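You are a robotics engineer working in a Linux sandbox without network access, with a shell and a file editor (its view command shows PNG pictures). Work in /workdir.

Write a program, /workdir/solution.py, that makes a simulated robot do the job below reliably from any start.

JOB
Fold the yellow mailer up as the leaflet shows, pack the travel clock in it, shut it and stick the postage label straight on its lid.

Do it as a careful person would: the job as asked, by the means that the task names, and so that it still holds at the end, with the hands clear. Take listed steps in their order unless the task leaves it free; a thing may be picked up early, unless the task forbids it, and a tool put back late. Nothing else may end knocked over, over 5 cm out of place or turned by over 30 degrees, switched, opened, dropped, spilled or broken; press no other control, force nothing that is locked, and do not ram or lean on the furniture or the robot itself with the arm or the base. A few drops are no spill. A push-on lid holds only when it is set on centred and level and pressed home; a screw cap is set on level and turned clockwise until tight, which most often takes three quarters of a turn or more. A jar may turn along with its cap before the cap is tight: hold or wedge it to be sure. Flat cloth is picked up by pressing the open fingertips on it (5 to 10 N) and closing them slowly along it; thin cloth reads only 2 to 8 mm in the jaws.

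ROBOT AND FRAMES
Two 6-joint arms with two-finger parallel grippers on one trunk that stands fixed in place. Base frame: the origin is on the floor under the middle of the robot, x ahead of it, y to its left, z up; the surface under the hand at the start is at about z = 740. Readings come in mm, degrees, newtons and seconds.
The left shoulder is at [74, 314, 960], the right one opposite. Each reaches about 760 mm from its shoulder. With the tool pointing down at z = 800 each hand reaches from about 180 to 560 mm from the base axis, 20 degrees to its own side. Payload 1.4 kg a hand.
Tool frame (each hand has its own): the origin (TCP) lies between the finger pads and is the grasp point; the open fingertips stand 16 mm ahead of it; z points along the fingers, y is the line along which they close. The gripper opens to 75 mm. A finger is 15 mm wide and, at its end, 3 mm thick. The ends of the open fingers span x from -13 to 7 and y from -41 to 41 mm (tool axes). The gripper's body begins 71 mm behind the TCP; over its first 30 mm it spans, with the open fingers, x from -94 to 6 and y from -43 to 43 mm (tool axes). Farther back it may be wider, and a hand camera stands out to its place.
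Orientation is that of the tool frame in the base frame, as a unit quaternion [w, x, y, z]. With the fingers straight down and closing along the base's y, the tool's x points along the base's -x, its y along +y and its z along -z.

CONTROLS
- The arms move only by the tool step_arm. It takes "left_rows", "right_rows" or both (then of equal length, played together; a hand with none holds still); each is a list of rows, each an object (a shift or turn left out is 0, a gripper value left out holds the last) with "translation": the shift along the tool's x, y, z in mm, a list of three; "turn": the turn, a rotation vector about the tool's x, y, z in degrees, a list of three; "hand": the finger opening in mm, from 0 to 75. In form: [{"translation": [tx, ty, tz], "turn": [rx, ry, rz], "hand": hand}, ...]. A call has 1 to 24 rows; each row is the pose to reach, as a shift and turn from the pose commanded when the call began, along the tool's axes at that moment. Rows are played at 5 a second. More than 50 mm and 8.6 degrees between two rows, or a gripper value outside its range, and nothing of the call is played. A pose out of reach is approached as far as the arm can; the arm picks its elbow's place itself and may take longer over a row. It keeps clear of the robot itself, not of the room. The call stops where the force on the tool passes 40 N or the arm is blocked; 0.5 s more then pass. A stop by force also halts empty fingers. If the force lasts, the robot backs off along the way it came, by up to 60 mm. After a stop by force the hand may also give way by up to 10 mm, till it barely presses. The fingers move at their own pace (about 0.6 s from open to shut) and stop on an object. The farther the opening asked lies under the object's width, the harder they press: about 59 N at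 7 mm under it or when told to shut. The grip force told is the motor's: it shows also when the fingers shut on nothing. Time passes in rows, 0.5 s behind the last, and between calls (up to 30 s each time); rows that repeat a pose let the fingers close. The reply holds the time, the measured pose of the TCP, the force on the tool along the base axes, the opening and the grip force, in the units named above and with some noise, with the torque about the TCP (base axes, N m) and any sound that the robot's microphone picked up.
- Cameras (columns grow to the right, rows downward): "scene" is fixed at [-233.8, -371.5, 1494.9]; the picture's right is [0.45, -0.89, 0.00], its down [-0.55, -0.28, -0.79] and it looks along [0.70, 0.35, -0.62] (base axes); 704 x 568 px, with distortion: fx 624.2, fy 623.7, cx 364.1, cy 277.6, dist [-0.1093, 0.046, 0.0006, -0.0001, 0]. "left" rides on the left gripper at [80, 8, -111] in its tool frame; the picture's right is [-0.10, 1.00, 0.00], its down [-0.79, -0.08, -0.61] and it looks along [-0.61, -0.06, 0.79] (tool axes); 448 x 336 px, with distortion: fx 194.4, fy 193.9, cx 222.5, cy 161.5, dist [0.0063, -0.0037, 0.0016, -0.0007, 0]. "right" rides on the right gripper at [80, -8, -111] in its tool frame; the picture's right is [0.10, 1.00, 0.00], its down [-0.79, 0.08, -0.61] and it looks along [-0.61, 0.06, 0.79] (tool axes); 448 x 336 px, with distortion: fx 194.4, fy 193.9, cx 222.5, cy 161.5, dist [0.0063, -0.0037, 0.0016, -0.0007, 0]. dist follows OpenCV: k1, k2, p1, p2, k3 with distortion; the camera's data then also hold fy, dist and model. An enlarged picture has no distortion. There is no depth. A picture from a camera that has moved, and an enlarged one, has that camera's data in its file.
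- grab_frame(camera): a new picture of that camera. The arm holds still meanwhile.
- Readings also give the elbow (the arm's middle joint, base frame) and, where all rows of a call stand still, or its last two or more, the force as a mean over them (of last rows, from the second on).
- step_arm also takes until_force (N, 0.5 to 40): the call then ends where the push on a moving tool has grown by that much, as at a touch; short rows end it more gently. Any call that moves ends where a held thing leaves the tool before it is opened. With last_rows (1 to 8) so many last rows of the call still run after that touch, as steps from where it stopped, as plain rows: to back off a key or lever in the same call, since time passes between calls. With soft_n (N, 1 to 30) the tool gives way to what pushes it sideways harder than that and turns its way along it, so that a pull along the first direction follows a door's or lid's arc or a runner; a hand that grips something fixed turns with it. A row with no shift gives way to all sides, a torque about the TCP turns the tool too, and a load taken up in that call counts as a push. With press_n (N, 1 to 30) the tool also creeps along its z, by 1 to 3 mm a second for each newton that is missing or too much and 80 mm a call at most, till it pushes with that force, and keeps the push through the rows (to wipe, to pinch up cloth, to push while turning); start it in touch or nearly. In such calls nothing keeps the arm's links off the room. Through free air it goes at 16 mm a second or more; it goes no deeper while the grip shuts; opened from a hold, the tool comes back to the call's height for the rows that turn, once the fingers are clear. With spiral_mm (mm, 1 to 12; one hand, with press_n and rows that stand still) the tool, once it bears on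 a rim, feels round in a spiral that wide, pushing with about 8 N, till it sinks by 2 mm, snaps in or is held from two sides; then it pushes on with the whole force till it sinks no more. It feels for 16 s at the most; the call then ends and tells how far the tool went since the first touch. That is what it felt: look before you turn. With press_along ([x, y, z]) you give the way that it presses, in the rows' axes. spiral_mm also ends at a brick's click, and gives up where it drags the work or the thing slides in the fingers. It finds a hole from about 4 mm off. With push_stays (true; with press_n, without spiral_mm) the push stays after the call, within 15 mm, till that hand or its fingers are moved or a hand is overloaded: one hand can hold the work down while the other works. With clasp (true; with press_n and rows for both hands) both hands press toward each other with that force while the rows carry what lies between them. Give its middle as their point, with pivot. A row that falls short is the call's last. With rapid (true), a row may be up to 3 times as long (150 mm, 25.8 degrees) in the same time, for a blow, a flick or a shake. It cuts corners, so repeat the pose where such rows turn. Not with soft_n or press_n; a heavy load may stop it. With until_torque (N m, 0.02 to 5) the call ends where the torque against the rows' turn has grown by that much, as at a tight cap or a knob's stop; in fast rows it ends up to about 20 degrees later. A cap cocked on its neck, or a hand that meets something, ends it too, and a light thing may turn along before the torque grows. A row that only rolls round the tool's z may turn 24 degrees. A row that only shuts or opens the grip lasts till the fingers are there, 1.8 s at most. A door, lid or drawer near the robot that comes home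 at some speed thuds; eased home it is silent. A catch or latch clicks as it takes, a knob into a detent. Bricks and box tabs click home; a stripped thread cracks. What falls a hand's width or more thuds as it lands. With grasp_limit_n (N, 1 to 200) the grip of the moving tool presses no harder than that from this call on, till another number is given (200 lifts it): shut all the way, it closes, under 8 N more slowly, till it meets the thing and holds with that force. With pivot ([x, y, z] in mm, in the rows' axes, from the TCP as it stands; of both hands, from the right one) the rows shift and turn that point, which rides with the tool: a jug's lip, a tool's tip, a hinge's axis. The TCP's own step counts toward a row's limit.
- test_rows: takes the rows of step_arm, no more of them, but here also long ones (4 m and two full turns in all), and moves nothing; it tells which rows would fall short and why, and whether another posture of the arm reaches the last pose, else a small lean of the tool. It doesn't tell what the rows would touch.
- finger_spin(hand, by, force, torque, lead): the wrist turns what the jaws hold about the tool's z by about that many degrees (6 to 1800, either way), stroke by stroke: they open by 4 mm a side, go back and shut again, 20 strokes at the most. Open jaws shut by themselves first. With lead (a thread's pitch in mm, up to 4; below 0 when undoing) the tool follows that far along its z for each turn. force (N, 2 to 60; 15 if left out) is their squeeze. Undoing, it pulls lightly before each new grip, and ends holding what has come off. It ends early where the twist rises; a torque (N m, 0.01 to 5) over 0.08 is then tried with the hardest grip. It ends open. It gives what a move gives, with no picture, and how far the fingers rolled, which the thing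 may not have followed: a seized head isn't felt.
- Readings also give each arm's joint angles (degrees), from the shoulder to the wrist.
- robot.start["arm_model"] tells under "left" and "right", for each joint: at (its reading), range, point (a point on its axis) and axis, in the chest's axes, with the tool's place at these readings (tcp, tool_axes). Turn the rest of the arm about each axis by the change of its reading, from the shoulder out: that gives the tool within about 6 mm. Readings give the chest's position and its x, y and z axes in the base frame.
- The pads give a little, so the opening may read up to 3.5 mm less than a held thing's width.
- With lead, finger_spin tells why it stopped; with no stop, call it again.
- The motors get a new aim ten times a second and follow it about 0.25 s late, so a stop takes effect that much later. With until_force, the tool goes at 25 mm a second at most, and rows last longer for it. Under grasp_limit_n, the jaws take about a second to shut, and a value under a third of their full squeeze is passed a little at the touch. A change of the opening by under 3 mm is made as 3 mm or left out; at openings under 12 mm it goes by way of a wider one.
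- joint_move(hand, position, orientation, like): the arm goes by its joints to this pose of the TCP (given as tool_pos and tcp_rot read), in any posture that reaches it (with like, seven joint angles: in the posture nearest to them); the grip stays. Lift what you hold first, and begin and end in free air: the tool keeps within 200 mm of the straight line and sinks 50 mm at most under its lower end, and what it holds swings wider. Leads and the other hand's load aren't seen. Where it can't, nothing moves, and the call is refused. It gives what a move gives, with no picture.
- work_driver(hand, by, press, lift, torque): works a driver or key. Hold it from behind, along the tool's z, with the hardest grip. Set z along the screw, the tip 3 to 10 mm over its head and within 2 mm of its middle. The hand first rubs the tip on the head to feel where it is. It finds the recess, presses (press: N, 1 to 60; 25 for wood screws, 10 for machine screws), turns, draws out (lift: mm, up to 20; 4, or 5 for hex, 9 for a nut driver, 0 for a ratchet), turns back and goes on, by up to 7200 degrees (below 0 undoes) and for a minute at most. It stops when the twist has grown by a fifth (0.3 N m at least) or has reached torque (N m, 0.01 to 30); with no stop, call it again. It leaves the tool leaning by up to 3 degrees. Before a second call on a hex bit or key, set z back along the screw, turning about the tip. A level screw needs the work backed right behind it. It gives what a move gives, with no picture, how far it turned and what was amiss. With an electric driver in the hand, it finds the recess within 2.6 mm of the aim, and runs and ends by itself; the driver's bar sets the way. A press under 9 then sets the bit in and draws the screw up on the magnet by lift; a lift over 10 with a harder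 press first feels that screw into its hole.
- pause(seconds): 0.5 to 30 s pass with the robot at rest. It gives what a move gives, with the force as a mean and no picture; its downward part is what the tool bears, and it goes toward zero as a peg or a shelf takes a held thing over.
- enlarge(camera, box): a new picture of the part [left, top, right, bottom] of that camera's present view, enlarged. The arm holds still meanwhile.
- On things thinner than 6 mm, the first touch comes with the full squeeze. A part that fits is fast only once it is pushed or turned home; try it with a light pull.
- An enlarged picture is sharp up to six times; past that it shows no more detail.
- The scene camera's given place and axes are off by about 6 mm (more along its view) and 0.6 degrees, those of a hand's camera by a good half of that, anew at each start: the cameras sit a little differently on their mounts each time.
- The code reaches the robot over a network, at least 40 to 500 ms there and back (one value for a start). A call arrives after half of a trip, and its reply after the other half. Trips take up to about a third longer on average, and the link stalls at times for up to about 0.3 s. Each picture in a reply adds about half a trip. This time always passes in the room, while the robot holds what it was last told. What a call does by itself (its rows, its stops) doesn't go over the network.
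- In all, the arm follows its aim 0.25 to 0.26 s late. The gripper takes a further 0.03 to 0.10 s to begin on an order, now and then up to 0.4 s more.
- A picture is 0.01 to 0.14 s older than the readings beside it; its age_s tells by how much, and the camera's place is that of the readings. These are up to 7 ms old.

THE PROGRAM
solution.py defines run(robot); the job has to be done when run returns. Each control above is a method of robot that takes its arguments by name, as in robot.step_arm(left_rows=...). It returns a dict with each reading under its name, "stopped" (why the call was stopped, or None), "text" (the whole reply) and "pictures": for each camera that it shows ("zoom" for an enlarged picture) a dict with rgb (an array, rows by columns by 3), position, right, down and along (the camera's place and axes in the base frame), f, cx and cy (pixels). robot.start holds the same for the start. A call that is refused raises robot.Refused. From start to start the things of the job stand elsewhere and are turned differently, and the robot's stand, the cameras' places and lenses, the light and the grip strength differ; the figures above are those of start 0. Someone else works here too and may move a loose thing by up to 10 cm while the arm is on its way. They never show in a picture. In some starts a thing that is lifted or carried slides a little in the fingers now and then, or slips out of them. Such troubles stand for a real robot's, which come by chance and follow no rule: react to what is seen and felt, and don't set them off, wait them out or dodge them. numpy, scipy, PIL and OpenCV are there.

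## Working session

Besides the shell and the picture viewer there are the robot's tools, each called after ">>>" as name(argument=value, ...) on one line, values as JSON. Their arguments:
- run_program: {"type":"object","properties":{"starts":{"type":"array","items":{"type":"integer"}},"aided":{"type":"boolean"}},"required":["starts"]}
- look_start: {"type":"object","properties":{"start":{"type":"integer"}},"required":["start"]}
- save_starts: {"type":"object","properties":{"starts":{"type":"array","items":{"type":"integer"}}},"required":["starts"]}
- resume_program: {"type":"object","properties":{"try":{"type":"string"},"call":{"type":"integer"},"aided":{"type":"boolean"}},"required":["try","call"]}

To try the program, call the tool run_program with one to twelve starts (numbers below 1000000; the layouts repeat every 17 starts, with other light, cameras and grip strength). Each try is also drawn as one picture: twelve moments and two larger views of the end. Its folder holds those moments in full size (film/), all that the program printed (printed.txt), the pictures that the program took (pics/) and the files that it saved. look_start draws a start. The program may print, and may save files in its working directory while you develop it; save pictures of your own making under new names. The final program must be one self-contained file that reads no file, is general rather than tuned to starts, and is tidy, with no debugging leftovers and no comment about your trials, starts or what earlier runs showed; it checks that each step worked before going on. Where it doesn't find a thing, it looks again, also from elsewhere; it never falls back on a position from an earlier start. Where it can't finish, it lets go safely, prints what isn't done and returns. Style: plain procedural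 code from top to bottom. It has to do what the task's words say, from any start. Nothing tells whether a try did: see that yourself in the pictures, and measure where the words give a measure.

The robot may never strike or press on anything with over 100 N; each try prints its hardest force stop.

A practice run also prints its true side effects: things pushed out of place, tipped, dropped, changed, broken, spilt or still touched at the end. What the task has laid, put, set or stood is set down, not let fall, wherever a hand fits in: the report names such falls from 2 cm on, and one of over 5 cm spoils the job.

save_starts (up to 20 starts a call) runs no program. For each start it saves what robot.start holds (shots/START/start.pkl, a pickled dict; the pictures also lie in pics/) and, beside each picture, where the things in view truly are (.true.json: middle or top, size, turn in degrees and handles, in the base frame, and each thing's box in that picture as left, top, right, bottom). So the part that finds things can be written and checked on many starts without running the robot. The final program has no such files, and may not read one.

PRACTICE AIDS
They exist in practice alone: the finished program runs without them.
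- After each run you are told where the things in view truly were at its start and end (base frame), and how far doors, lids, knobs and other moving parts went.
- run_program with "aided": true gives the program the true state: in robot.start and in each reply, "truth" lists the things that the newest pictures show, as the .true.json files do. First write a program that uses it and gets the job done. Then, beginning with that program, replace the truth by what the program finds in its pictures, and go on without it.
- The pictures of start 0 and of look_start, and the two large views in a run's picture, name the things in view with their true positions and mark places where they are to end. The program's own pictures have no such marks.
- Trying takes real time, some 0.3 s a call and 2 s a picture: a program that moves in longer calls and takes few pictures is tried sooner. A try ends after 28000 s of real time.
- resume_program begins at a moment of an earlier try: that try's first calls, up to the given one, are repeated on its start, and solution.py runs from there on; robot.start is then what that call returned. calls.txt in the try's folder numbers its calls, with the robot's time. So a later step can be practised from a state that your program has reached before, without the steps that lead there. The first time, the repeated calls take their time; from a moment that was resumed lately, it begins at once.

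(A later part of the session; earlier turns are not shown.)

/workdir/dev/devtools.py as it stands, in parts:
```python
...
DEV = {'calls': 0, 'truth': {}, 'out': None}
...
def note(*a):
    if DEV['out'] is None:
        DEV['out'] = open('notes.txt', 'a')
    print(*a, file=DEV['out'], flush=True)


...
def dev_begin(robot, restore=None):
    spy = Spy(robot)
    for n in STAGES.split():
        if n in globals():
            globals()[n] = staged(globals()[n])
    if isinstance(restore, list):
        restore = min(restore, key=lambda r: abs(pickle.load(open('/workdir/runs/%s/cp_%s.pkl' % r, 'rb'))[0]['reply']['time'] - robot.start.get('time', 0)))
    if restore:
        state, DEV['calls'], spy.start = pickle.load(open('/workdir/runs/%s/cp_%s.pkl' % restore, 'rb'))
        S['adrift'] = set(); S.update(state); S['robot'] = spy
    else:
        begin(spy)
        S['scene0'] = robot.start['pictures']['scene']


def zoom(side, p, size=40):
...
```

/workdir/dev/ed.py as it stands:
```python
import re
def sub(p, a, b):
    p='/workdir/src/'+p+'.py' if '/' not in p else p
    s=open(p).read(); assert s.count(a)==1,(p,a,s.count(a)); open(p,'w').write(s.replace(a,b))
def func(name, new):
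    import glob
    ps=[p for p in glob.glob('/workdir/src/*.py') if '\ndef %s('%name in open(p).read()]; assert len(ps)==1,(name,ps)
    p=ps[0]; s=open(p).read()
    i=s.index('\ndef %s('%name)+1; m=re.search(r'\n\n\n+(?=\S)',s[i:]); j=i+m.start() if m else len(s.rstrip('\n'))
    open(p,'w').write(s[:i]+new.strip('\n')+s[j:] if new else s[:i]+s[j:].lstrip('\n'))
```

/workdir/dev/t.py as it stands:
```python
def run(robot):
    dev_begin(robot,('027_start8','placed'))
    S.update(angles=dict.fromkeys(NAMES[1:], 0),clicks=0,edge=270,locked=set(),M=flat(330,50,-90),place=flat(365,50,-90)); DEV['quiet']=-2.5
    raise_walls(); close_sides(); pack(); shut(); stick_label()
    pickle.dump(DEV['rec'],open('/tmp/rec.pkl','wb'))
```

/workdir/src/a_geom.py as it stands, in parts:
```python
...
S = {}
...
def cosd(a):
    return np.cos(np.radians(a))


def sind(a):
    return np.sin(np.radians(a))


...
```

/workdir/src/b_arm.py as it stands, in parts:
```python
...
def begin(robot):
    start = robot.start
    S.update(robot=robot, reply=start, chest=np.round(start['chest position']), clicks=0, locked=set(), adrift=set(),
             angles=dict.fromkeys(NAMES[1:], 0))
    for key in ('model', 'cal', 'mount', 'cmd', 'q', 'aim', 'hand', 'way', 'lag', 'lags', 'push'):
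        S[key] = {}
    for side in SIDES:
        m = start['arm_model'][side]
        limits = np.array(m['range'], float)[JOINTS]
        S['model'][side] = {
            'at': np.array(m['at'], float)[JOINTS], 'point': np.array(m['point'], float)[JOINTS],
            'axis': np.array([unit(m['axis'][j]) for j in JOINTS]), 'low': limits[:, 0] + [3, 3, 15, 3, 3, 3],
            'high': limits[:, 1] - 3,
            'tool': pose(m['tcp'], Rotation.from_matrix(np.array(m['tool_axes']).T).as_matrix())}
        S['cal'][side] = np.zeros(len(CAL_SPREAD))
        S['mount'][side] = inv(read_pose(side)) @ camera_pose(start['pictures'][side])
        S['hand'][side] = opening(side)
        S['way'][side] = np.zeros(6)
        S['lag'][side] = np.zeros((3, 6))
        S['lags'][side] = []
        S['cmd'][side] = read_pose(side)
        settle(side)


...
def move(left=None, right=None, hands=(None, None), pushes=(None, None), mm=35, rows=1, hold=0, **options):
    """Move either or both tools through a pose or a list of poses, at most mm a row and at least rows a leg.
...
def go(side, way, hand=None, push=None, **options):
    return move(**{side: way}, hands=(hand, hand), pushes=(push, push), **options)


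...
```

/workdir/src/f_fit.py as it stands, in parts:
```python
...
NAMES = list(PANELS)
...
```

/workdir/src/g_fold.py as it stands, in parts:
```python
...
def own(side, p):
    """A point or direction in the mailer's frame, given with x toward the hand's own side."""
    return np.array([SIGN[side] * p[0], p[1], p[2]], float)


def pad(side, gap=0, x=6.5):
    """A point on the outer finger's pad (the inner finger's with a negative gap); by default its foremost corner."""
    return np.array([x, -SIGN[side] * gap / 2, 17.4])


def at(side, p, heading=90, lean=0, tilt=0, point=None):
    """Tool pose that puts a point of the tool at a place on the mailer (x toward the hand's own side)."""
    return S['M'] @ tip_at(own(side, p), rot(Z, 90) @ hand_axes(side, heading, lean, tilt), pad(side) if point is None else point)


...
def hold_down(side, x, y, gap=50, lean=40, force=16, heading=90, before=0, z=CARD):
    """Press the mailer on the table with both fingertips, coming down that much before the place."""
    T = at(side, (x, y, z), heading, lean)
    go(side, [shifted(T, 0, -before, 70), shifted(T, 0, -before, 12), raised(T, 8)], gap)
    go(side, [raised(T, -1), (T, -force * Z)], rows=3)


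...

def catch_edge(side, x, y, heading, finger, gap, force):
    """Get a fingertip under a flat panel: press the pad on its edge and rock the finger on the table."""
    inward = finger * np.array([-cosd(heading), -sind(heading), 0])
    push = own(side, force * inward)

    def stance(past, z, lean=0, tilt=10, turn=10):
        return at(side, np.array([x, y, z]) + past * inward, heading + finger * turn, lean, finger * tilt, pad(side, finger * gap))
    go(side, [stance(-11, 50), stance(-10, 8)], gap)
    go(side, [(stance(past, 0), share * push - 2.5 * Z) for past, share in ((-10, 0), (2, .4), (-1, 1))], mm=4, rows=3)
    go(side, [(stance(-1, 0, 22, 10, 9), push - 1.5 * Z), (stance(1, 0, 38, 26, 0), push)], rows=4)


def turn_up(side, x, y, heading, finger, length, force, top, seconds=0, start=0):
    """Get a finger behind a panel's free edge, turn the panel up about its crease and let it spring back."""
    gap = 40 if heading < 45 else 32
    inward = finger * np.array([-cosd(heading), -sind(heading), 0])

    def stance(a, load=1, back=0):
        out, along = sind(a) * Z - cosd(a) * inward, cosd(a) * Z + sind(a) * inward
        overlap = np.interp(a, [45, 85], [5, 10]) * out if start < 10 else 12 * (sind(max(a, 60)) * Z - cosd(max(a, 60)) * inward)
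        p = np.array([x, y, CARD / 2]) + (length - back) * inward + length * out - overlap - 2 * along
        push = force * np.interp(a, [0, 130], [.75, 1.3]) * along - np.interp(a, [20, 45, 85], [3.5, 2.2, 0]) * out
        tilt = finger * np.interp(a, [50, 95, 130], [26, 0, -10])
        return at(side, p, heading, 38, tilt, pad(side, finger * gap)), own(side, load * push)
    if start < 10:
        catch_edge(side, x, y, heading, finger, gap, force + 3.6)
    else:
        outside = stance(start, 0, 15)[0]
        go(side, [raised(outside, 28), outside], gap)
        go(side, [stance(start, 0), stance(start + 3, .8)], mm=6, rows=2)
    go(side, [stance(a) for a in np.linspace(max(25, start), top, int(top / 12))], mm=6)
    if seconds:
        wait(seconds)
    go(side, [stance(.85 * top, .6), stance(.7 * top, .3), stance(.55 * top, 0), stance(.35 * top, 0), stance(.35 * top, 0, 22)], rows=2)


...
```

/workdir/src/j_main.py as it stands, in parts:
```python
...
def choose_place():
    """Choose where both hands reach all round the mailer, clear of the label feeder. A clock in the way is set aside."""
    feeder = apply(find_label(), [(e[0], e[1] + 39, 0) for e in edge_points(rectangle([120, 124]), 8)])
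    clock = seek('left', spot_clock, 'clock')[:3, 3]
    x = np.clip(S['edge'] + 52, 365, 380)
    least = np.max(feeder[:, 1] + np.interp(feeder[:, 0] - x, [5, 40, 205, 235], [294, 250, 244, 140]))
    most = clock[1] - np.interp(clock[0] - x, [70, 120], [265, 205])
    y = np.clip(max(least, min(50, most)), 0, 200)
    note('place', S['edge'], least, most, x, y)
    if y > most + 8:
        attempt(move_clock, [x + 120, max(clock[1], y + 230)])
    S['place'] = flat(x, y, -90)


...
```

```bash
cd /workdir && cat > dev/x.py <<'E'
def run(robot):
    dev_begin(robot,('096_start60','109'))
    side='left'; gap=40; finger=1; heading=0; x=116.8
    DEV['point'] = {side: pad(side, gap)}; DEV['step']=.4
    inward = finger * np.array([-cosd(heading), -sind(heading), 0])
    move(at('left', (140, 110, 80), 10, 5, 10), at('right', (60, 135, 90), 90, 35))
    hold_down('right', 35, 148, 70, 35, 20)
    def trial(y=156, force=6, d=(2.5,1.5,0), turn=(10,9,0), rows=4, lean=(0,22,38), tilt=(10,10,26), pic=0):
        note('>>', y, force, d, turn, rows, lean, tilt)
        push = own(side, force * inward)
        def stance(past, z, k=0):
            return at(side, np.array([x, y, z]) + past * inward, heading + finger * turn[k], lean[k], finger * tilt[k], pad(side, finger * gap))
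        go(side, [stance(-11, 30), stance(-10, 8)], gap)
        go(side, [(stance(past, 0), share * push - d[0] * Z) for past, share in ((-10, 0), (2, .4), (-1, 1))], mm=4, rows=3)
        if pic: zoom(side, (-x, y, 0), 25)
        if pic:
            go(side, [(stance(-1, 0, 1), push - d[1] * Z)], rows=rows); zoom(side, (-x, y, 0), 25)
            go(side, [(stance(1, 0, 2), push - d[2] * Z)], rows=rows); zoom(side, (-x, y, 0), 25)
        else:
            go(side, [(stance(-1, 0, 1), push - d[1] * Z), (stance(1, 0, 2), push - d[2] * Z)], rows=rows)
        note('   =>', DEV['seen']['yellow mailer left lid wing']['now'])
        go(side, [stance(-14, 2, 2), stance(-14, 30, 2)])
    trial(pic=1)
    trial()
    trial(d=(2.5,2.5,2))
    trial(d=(4,4,3))
    trial(force=9, d=(4,4,3))
    trial(force=9)
    trial(y=148)
    trial(y=164)
    trial(turn=(16,15,6))
    trial(rows=9)
    trial(lean=(0,34,42))
    trial(lean=(-10,24,38))
    trial(tilt=(18,18,26))
    trial(tilt=(4,4,26))
    trial(turn=(10,9,6))
    trial()
E
./mk x
```

```text
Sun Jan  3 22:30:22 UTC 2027
```

>>> resume_program(try="096_start60", call=109, aided=true)

```text
start 60: the program ran to its end; ended at 321 s after 71 calls; force stops 0; side effects: lp mailer lid is still touched; picture: runs/097_start60/film.png
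truly, at the start (base frame, mm): yellow mailer middle [428.0, -49.0, 741.0], turned -89.0 degrees; travel clock middle [496.0, 345.0, 752.0], turned 95.0 degrees; yellow mailer inside top [432.0, -49.0, 743.0], turned -89.0 degrees; postage label middle [583.0, -326.0, 815.0], turned -109.0 degrees; letter box lock of flat 8 middle [292.0, -610.0, 990.0], turned to 0.0 degrees (shut 0.0, open 90.0); letter box door of flat 8 middle [392.0, -596.0, 1007.0], turned to 0.0 degrees (shut 0.0, open 88.0); letter flap of flat 8 middle [392.0, -596.0, 1040.0], turned to -0.0 degrees (shut 0.0, open 80.0); yellow mailer left front ear middle [351.0, 56.0, 741.0], turned to -0.0 degrees (shut 90.0, open 0.0); yellow mailer left inner wall middle [424.0, 117.0, 741.0], turned to 0.0 degrees (shut 90.0, open 0.0); yellow mailer left wall top middle [425.0, 91.0, 741.0], turned to -0.0 degrees (shut 90.0, open 0.0); yellow mailer left outer wall middle [425.0, 64.0, 741.0], turned to -0.0 degrees (shut 90.0, open 0.0); letter box door of flat 6 middle [392.0, -596.0, 1132.0], turned to 0.0 degrees (shut 0.0, open 88.0); yellow mailer front wall middle [353.0, -51.0, 741.0], turned to 0.0 degrees (shut 90.0, open 0.0); yellow mailer left back ear middle [499.0, 60.0, 741.0], turned to 0.0 degrees (shut 90.0, open 0.0); letter box lock of flat 7 middle [562.0, -610.0, 990.0], turned to 0.0 degrees (shut 0.0, open 90.0); yellow mailer back wall middle [503.0, -47.0, 741.0], turned to -0.0 degrees (shut 90.0, open 0.0)
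truly, at the end (base frame, mm): yellow mailer middle [342.0, 45.0, 742.0], turned -92.0 degrees; travel clock middle [496.0, 345.0, 752.0], turned 95.0 degrees; yellow mailer inside top [346.0, 45.0, 743.0], turned -92.0 degrees; postage label middle [583.0, -326.0, 815.0], turned -109.0 degrees; yellow mailer lid middle [492.0, 39.0, 741.0], turned to 0.0 degrees (shut 90.0, open 0.0); yellow mailer right lid wing middle [489.0, -55.0, 742.0], turned to 0.1 degrees (shut 90.0, open 0.0); yellow mailer left lid wing middle [497.0, 133.0, 742.0], turned to 1.0 degrees (shut 90.0, open 0.0); yellow mailer tuck flap middle [562.0, 36.0, 742.0], turned to 0.1 degrees (shut 90.0, open 0.0); yellow mailer back wall middle [418.0, 42.0, 741.0], turned to -0.0 degrees (shut 90.0, open 0.0); yellow mailer left back ear middle [421.0, 149.0, 742.0], turned to 0.0 degrees (shut 90.0, open 0.0); yellow mailer right back ear middle [412.0, -65.0, 742.0], turned to 0.1 degrees (shut 90.0, open 0.0); yellow mailer left outer wall middle [347.0, 157.0, 742.0], turned to -0.0 degrees (shut 90.0, open 0.0); yellow mailer left wall top middle [348.0, 185.0, 742.0], turned to -0.0 degrees (shut 90.0, open 0.0); yellow mailer right outer wall middle [338.0, -67.0, 742.0], turned to 0.0 degrees (shut 90.0, open 0.0); yellow mailer left inner wall middle [349.0, 211.0, 742.0], turned to -0.0 degrees (shut 90.0, open 0.0); yellow mailer right wall top middle [337.0, -95.0, 742.0], turned to 0.2 degrees (shut 90.0, open 0.0)
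truly, parts that move: letter box lock of flat 8 turns from 0 (shut) to 90 (open) degrees: 0 at the start, 0 to 0 on the way, 0 at the end; letter box door of flat 8 turns from 0 (shut) to 88 (open) degrees: 0 at the start, 0 to 0 on the way, 0 at the end; letter flap of flat 8 turns from 0 (shut) to 80 (open) degrees: -0 at the start, -0 to -0 on the way, -0 at the end; yellow mailer left front ear turns from 90 (shut) to 0 (open) degrees: -0 at the start, -0 to -0 on the way, 0 at the end; yellow mailer left inner wall turns from 90 (shut) to 0 (open) degrees: 0 at the start, 0 to 0 on the way, -0 at the end; yellow mailer left wall top turns from 90 (shut) to 0 (open) degrees: -0 at the start, -0 to -0 on the way, -0 at the end; yellow mailer left outer wall turns from 90 (shut) to 0 (open) degrees: -0 at the start, -0 to -0 on the way, -0 at the end; letter box door of flat 6 turns from 0 (shut) to 88 (open) degrees: 0 at the start, 0 to 0 on the way, 0 at the end
```

```bash
cd /workdir; d=$(ls -d runs/* | tail -1); python3 - $d <<'E'
import sys,re
for b in open(sys.argv[1]+'/notes.txt').read().split('>> ')[1:]:
    l=b.strip().split('\n')
    print(l[0],'|',*[' '.join(re.findall(r'L\([^)]*\)|f\([^)]*\)|lw=\S+',x)[:3]) if x[0]=='#' else x.strip() for x in l[2:-1]],sep=' ; ')
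E
./show 97 left 0-999 3 448
```

```text
156 6 (2.5, 1.5, 0) (10, 9, 0) 4 (0, 22, 38) (10, 10, 26) ; | ; L(-111 155 2) f(5 0 -3) ; L(-113 147 1) f(6 2 -3) lw=6 ; L(-112 159 2) f(4 -3 2) lw=2 ; => 1.5
156 6 (2.5, 1.5, 0) (10, 9, 0) 4 (0, 22, 38) (10, 10, 26) ; | ; L(-111 156 2) f(6 0 -3) ; L(-108 153 1) f(5 1 0) lw=14 ; => 13.5
156 6 (2.5, 2.5, 2) (10, 9, 0) 4 (0, 22, 38) (10, 10, 26) ; | ; L(-111 155 2) f(5 0 -3) ; L(-109 150 0) f(6 2 -4) lw=11 ; => 11.2
156 6 (4, 4, 3) (10, 9, 0) 4 (0, 22, 38) (10, 10, 26) ; | ; L(-111 156 2) f(5 0 -4) ; L(-112 154 0) f(6 1 -3) lw=1 ; => 1.3
156 9 (4, 4, 3) (10, 9, 0) 4 (0, 22, 38) (10, 10, 26) ; | ; L(-109 154 2) f(8 0 -4) ; L(-107 147 1) f(10 3 -5) lw=13 ; => 12.6
156 9 (2.5, 1.5, 0) (10, 9, 0) 4 (0, 22, 38) (10, 10, 26) ; | ; L(-109 156 2) f(8 0 -3) ; L(-106 152 1) f(8 1 0) lw=12 ; => 12.0
148 6 (2.5, 1.5, 0) (10, 9, 0) 4 (0, 22, 38) (10, 10, 26) ; | ; L(-111 149 2) f(5 0 -3) ; L(-109 145 2) f(5 1 0) lw=10 ; => 10.4
164 6 (2.5, 1.5, 0) (10, 9, 0) 4 (0, 22, 38) (10, 10, 26) ; | ; L(-110 164 3) f(5 0 -3) ; L(-109 160 1) f(6 2 -1) lw=9 ; => 9.1
156 6 (2.5, 1.5, 0) (16, 15, 6) 4 (0, 22, 38) (10, 10, 26) ; | ; L(-112 155 2) f(5 0 -3) ; L(-108 152 1) f(5 0 0) lw=14 ; => 14.1
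156 6 (2.5, 1.5, 0) (10, 9, 0) 9 (0, 22, 38) (10, 10, 26) ; | ; L(-111 155 2) f(5 0 -3) ; L(-109 149 1) f(7 4 -3) lw=10 ; => 9.7
156 6 (2.5, 1.5, 0) (10, 9, 0) 4 (0, 34, 42) (10, 10, 26) ; | ; L(-111 155 2) f(5 0 -3) ; L(-110 165 4) f(2 -6 4) lw=8 ; => 7.9
156 6 (2.5, 1.5, 0) (10, 9, 0) 4 (-10, 24, 38) (10, 10, 26) ; | ; L(-107 159 7) f(5 0 -4) ; L(-108 149 1) f(6 3 -2) lw=13 ; => 12.7
156 6 (2.5, 1.5, 0) (10, 9, 0) 4 (0, 22, 38) (18, 18, 26) ; | ; L(-110 157 2) f(5 0 -3) ; L(-87 155 11) f(1 -1 1) lw=0 ; => 0.1
156 6 (2.5, 1.5, 0) (10, 9, 0) 4 (0, 22, 38) (4, 4, 26) ; | ; L(-110 156 2) f(5 0 -3) ; L(-109 151 1) f(6 2 -2) lw=9 ; => 8.9
156 6 (2.5, 1.5, 0) (10, 9, 6) 4 (0, 22, 38) (10, 10, 26) ; | ; L(-110 157 2) f(5 0 -3) ; L(-109 150 1) f(6 2 -2) lw=9 ; => 9.4
156 6 (2.5, 1.5, 0) (10, 9, 0) 4 (0, 22, 38) (10, 10, 26) ; | ; L(-110 156 2) f(5 0 -3) ; L(-109 152 2) f(6 2 -1) lw=9 ; => 8.6
```

View /workdir/pics/m.png

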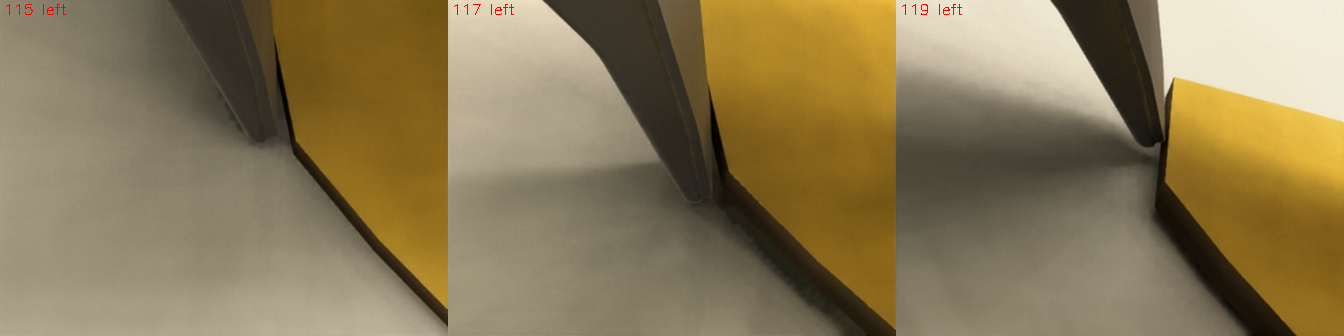

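```bash
cd /workdir && for f in runs/08[2-8]*/notes.txt runs/09[36]*/notes.txt; do echo -n "$(echo $f | sed 's/runs.0//; s/start//; s/.notes.txt//'):$(grep -c '== raise_wing' $f)/$(grep -c '== raise_side_wall left' $f)/$(grep -c '== raise_side_wall right' $f) "; done; echo; python3 - <<'E'
s=open('dev/x.py').read()
s=s[:s.index('    trial(pic=1)')]
s=s.replace("pic=0):","pic=0, drift=0):").replace("note('>>', y, force, d, turn, rows, lean, tilt)","note('>>', force, d, turn, tilt, drift)").replace("np.array([x, y, z])","np.array([x, y + drift * lean[k] / 38, z])")
s+='''    for v in (dict(), dict(force=8, d=(3,2.5,1.2)), dict(force=8, d=(3,2.5,1.2), turn=(15,14,5), tilt=(8,8,26)), dict(force=10, d=(3.5,3,2), turn=(15,14,5), tilt=(8,8,26))):
        for drift in (-12, -6, 0, 3, 7):
            trial(drift=drift, **v)
'''
open('dev/x.py','w').write(s)
E
./mk x
```

```text
82_1:1/1/1 82_2:1/1/1 82_3:1/1/1 82_4:1/1/5 82_5:1/1/1 82_6:1/1/1 83_4:0/0/0 84_11:1/1/1 84_13:1/1/1 84_14:1/1/1 84_15:1/1/1 84_16:1/1/1 84_8:1/1/1 85_15:0/0/0 86_11:0/0/0 87_17:1/1/1 87_21:1/1/1 87_24:1/1/1 87_26:1/1/1 87_27:1/1/1 87_29:1/1/1 88_18:1/1/1 88_19:1/1/1 88_20:1/1/1 88_22:2/1/1 88_34:1/1/1 88_46:1/1/1 93_25:1/1/1 93_30:1/1/1 93_33:1/1/1 93_38:1/1/1 93_43:1/1/1 93_44:1/1/1 96_30:1/1/1 96_40:1/1/6 96_43:1/1/1 96_47:1/1/1 96_58:1/1/1 96_60:5/0/0 
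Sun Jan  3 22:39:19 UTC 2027
```

>>> resume_program(try="096_start60", call=109, aided=true)

```text
start 60: the program ran to its end; ended at 353 s after 83 calls; force stops 0; side effects: lp mailer lid is still touched; picture: runs/098_start60/film.png
truly, at the start (base frame, mm): yellow mailer middle [428.0, -49.0, 741.0], turned -89.0 degrees; travel clock middle [496.0, 345.0, 752.0], turned 95.0 degrees; yellow mailer inside top [432.0, -49.0, 743.0], turned -89.0 degrees; postage label middle [583.0, -326.0, 815.0], turned -109.0 degrees; letter box lock of flat 8 middle [292.0, -610.0, 990.0], turned to 0.0 degrees (shut 0.0, open 90.0); letter box door of flat 8 middle [392.0, -596.0, 1007.0], turned to 0.0 degrees (shut 0.0, open 88.0); letter flap of flat 8 middle [392.0, -596.0, 1040.0], turned to -0.0 degrees (shut 0.0, open 80.0); yellow mailer left front ear middle [351.0, 56.0, 741.0], turned to -0.0 degrees (shut 90.0, open 0.0); yellow mailer left inner wall middle [424.0, 117.0, 741.0], turned to 0.0 degrees (shut 90.0, open 0.0); yellow mailer left wall top middle [425.0, 91.0, 741.0], turned to -0.0 degrees (shut 90.0, open 0.0); yellow mailer left outer wall middle [425.0, 64.0, 741.0], turned to -0.0 degrees (shut 90.0, open 0.0); letter box door of flat 6 middle [392.0, -596.0, 1132.0], turned to 0.0 degrees (shut 0.0, open 88.0); yellow mailer front wall middle [353.0, -51.0, 741.0], turned to 0.0 degrees (shut 90.0, open 0.0); yellow mailer left back ear middle [499.0, 60.0, 741.0], turned to 0.0 degrees (shut 90.0, open 0.0); letter box lock of flat 7 middle [562.0, -610.0, 990.0], turned to 0.0 degrees (shut 0.0, open 90.0); yellow mailer back wall middle [503.0, -47.0, 741.0], turned to -0.0 degrees (shut 90.0, open 0.0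)
truly, at the end (base frame, mm): yellow mailer middle [344.0, 46.0, 742.0], turned -93.0 degrees; travel clock middle [496.0, 345.0, 752.0], turned 95.0 degrees; yellow mailer inside top [348.0, 45.0, 743.0], turned -93.0 degrees; postage label middle [583.0, -326.0, 815.0], turned -109.0 degrees; yellow mailer lid middle [493.0, 37.0, 741.0], turned to 0.0 degrees (shut 90.0, open 0.0); yellow mailer right lid wing middle [489.0, -57.0, 742.0], turned to 0.1 degrees (shut 90.0, open 0.0); yellow mailer left lid wing middle [500.0, 131.0, 742.0], turned to 0.6 degrees (shut 90.0, open 0.0); yellow mailer back wall middle [420.0, 41.0, 741.0], turned to -0.0 degrees (shut 90.0, open 0.0); yellow mailer tuck flap middle [563.0, 33.0, 742.0], turned to 0.1 degrees (shut 90.0, open 0.0); yellow mailer left back ear middle [424.0, 148.0, 742.0], turned to 0.0 degrees (shut 90.0, open 0.0); yellow mailer right back ear middle [412.0, -65.0, 742.0], turned to 0.1 degrees (shut 90.0, open 0.0); yellow mailer left outer wall middle [350.0, 158.0, 742.0], turned to -0.0 degrees (shut 90.0, open 0.0); yellow mailer left wall top middle [352.0, 185.0, 742.0], turned to -0.0 degrees (shut 90.0, open 0.0); yellow mailer right outer wall middle [338.0, -67.0, 742.0], turned to 0.0 degrees (shut 90.0, open 0.0); yellow mailer left inner wall middle [353.0, 212.0, 742.0], turned to -0.0 degrees (shut 90.0, open 0.0); yellow mailer right wall top middle [336.0, -94.0, 742.0], turned to 0.2 degrees (shut 90.0, open 0.0)
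truly, parts that move: letter box lock of flat 8 turns from 0 (shut) to 90 (open) degrees: 0 at the start, 0 to 0 on the way, 0 at the end; letter box door of flat 8 turns from 0 (shut) to 88 (open) degrees: 0 at the start, 0 to 0 on the way, 0 at the end; letter flap of flat 8 turns from 0 (shut) to 80 (open) degrees: -0 at the start, -0 to -0 on the way, -0 at the end; yellow mailer left front ear turns from 90 (shut) to 0 (open) degrees: -0 at the start, -0 to -0 on the way, 0 at the end; yellow mailer left inner wall turns from 90 (shut) to 0 (open) degrees: 0 at the start, 0 to 0 on the way, -0 at the end; yellow mailer left wall top turns from 90 (shut) to 0 (open) degrees: -0 at the start, -0 to -0 on the way, -0 at the end; yellow mailer left outer wall turns from 90 (shut) to 0 (open) degrees: -0 at the start, -0 to -0 on the way, -0 at the end; letter box door of flat 6 turns from 0 (shut) to 88 (open) degrees: 0 at the start, 0 to 0 on the way, 0 at the end
```

```bash
cd /workdir; cat > dev/tr.py <<'E'
import sys,re,glob
for b in open(sorted(glob.glob('/workdir/runs/*'))[-1]+'/notes.txt').read().split('>> ')[1:]:
    l=b.strip().split('\n')
    print(l[0],*[' '.join(re.findall(r'[LR]\([^)]*\)|f\([^)]*\)',x)[:2]) if x[0]=='#' else x.strip() for x in l[2:-1]],sep=' ; ')
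E
python3 dev/tr.py
```

```text
6 (2.5, 1.5, 0) (10, 9, 0) (10, 10, 26) -12 ; L(-111 155 2) f(5 0 -3) ; L(-111 154 5) f(4 -3 3) ; => 6.8
6 (2.5, 1.5, 0) (10, 9, 0) (10, 10, 26) -6 ; L(-111 157 2) f(5 0 -3) ; L(-110 150 1) f(4 -1 1) ; => 9.1
6 (2.5, 1.5, 0) (10, 9, 0) (10, 10, 26) 0 ; L(-111 157 3) f(5 0 -3) ; L(-108 153 1) f(5 1 0) ; => 13.5
6 (2.5, 1.5, 0) (10, 9, 0) (10, 10, 26) 3 ; L(-111 157 2) f(5 0 -3) ; L(-109 154 1) f(6 2 -1) ; => 9.1
6 (2.5, 1.5, 0) (10, 9, 0) (10, 10, 26) 7 ; L(-111 155 2) f(5 0 -3) ; L(-108 156 2) f(6 2 -2) ; => 12.8
8 (3, 2.5, 1.2) (10, 9, 0) (10, 10, 26) -12 ; L(-110 155 2) f(7 0 -3) ; L(-107 147 3) f(6 -2 1) ; => 14.0
8 (3, 2.5, 1.2) (10, 9, 0) (10, 10, 26) -6 ; L(-109 156 2) f(7 0 -3) ; L(-107 148 2) f(7 0 -1) ; => 11.6
8 (3, 2.5, 1.2) (10, 9, 0) (10, 10, 26) 0 ; L(-109 157 2) f(7 0 -3) ; L(-108 150 2) f(8 2 -3) ; => 10.9
8 (3, 2.5, 1.2) (10, 9, 0) (10, 10, 26) 3 ; L(-109 155 2) f(7 0 -3) ; L(-107 150 1) f(8 4 -4) ; => 11.3
8 (3, 2.5, 1.2) (10, 9, 0) (10, 10, 26) 7 ; L(-109 153 2) f(7 0 -3) ; L(-107 150 0) f(10 6 -5) ; => 10.6
8 (3, 2.5, 1.2) (15, 14, 5) (8, 8, 26) -12 ; L(-110 154 2) f(7 0 -4) ; L(-108 145 2) f(5 -2 1) ; => 11.7
8 (3, 2.5, 1.2) (15, 14, 5) (8, 8, 26) -6 ; L(-110 154 2) f(7 0 -4) ; L(-108 146 1) f(7 1 -2) ; => 9.7
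8 (3, 2.5, 1.2) (15, 14, 5) (8, 8, 26) 0 ; L(-110 155 2) f(7 0 -3) ; L(-107 148 1) f(8 3 -3) ; => 10.5
8 (3, 2.5, 1.2) (15, 14, 5) (8, 8, 26) 3 ; L(-110 155 3) f(7 1 -4) ; L(-107 148 1) f(9 4 -5) ; => 10.6
8 (3, 2.5, 1.2) (15, 14, 5) (8, 8, 26) 7 ; L(-110 155 2) f(7 0 -4) ; L(-106 152 1) f(8 4 -4) ; => 14.2
10 (3.5, 3, 2) (15, 14, 5) (8, 8, 26) -12 ; L(-108 155 2) f(9 0 -4) ; L(-106 146 1) f(6 -3 1) ; => 12.7
10 (3.5, 3, 2) (15, 14, 5) (8, 8, 26) -6 ; L(-108 154 2) f(9 0 -4) ; L(-106 146 1) f(8 0 -1) ; => 11.2
10 (3.5, 3, 2) (15, 14, 5) (8, 8, 26) 0 ; L(-108 155 2) f(8 0 -4) ; L(-105 147 1) f(10 3 -4) ; => 11.0
10 (3.5, 3, 2) (15, 14, 5) (8, 8, 26) 3 ; L(-108 155 2) f(8 0 -4) ; L(-105 148 1) f(11 4 -5) ; => 11.2
10 (3.5, 3, 2) (15, 14, 5) (8, 8, 26) 7 ; L(-108 155 2) f(9 0 -4) ; L(-105 148 0) f(11 5 -6) ; => 11.1
```

```bash
cd /workdir && python3 - <<'E'
import sys; sys.path.insert(0,'dev')
from ed import *
func('catch_edge','''def catch_edge(side, x, y, heading, finger, gap, firm):
    """Get a fingertip under a flat panel: press the pad on its edge and rock the finger on the table.

    firm is the extra force for a stiff panel. An edge that has slipped off before is pressed harder."""
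    def stance(past, z, lean=0, tilt=10, turn=10):
        return at(side, np.array([x, y, z]) + past * inward, heading + finger * turn, lean, finger * tilt, pad(side, finger * gap))
    firm += .6 * S['caught'].count((side, x))
    S['caught'].append((side, x))
    inward = finger * np.array([-cosd(heading), -sind(heading), 0])
    push = own(side, (4.7 + firm) * inward)
    go(side, [stance(-11, 50), stance(-10, 8)], gap)
    go(side, [(stance(past, 0), share * push - (2.5 + firm / 6) * Z) for past, share in ((-10, 0), (2, .4), (-1, 1))], mm=4, rows=3)
    go(side, [(stance(-1, 0, 22, 10, 9), push - (1.5 + firm / 3) * Z), (stance(1, 0, 38, 26, 0), push - firm / 3 * Z)], rows=4)
''')
sub('g_fold',"gap, force + 3.6)","gap, 2.5 * (force - 1.1))")
sub('b_arm',"             angles=dict.fromkeys(NAMES[1:], 0))","             caught=[], angles=dict.fromkeys(NAMES[1:], 0))")
s=open('dev/devtools.py').read().replace("S['adrift'] = set(); S.update(state)","S['adrift'] = set(); S['caught'] = []; S.update(state)"); open('dev/devtools.py','w').write(s)
E
./dry t | grep -E "slab|hands|short|table|Error|seconds"; sed -i 's/M=flat(330,50,-90),place=flat(365,50,-90)/M=flat(330,YY,-90),place=flat(365,YY,-90)/; 1i YY=int(os.environ.get("YY",50))' dev/t.py; YY=200 ./dry t | grep -E "slab|hands|short|table|Error|seconds" | cut -c1-170;  ./mk f
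```

```text
raise_walls:89 perform:37 attempt:28 break_creases:184 !lboard=28 !lshort=-3
close_sides:123 turn_ears_in:103 perform:37 attempt:28 fold_ears:283 twist_wing:202 !l:lw=-4 !lshort=-2
seconds 708.4
raise_walls:88 perform:37 attempt:28 raise_wing:157 !rshort=-2
raise_walls:88 perform:37 attempt:28 raise_wing:158 hold_down:42 !rshort=-8
raise_walls:88 perform:37 attempt:28 raise_wing:158 hold_down:43 !rshort=-6
raise_walls:88 perform:37 attempt:28 raise_wing:161 let_up:48 !rshort=-8
raise_walls:88 perform:38 inspect:9 attempt:28 !rshort=-3
raise_walls:90 perform:37 attempt:28 set_back_wall:216 !lshort=-7 !rshort=-10 !rboard=34
raise_walls:90 perform:37 attempt:28 set_back_wall:217 hold_down:42 !lshort=-5
raise_walls:90 perform:37 attempt:28 set_back_wall:217 hold_down:43 !lshort=-5
raise_walls:90 perform:37 attempt:28 set_back_wall:218 !rshort=-11 !rboard=40
raise_walls:90 perform:37 attempt:28 set_back_wall:219 !rshort=-10 !r:rw=-3
raise_walls:90 perform:37 attempt:28 set_back_wall:223 let_up:48 !lshort=-5
close_sides:123 turn_ears_in:103 perform:37 attempt:28 fold_ears:283 twist_wing:202 !l:lw=-4 !lshort=-17
close_sides:123 turn_ears_in:103 perform:37 attempt:28 fold_ears:283 twist_wing:203 !lshort=-13
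close_sides:123 turn_ears_in:103 perform:37 attempt:28 fold_ears:286 fold_ear:273 !lshort=-2
close_sides:125 close_side:114 perform:37 attempt:28 lock_side_wall:374 seat_tab:31 seat_tab:353 !l:li=-7 !lslab=13
close_sides:125 close_side:114 perform:37 attempt:28 lock_side_wall:378 seat_tab:31 seat_tab:353 !l:li=-7 !lslab=13
close_sides:125 close_side:114 perform:37 attempt:28 lock_side_wall:374 seat_tab:31 seat_tab:353 !rshort=-8 !r:ri=-7
close_sides:125 close_side:114 perform:37 attempt:28 lock_side_wall:374 seat_tab:31 seat_tab:354 !rshort=-4 !r:ri=-6
shut:141 perform:37 attempt:28 lower_lid:122 fork_tuck:92 !rshort=-3
seconds 722.4
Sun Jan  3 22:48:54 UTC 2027
```

```bash
cd /workdir && python3 - <<'E'
import sys; sys.path.insert(0,'dev')
from ed import *
sub('j_main',"min(50, most)), 0, 200)","min(50, most)), 0, 193)")
E
./mk f
```

```text
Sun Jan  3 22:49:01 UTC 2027
```

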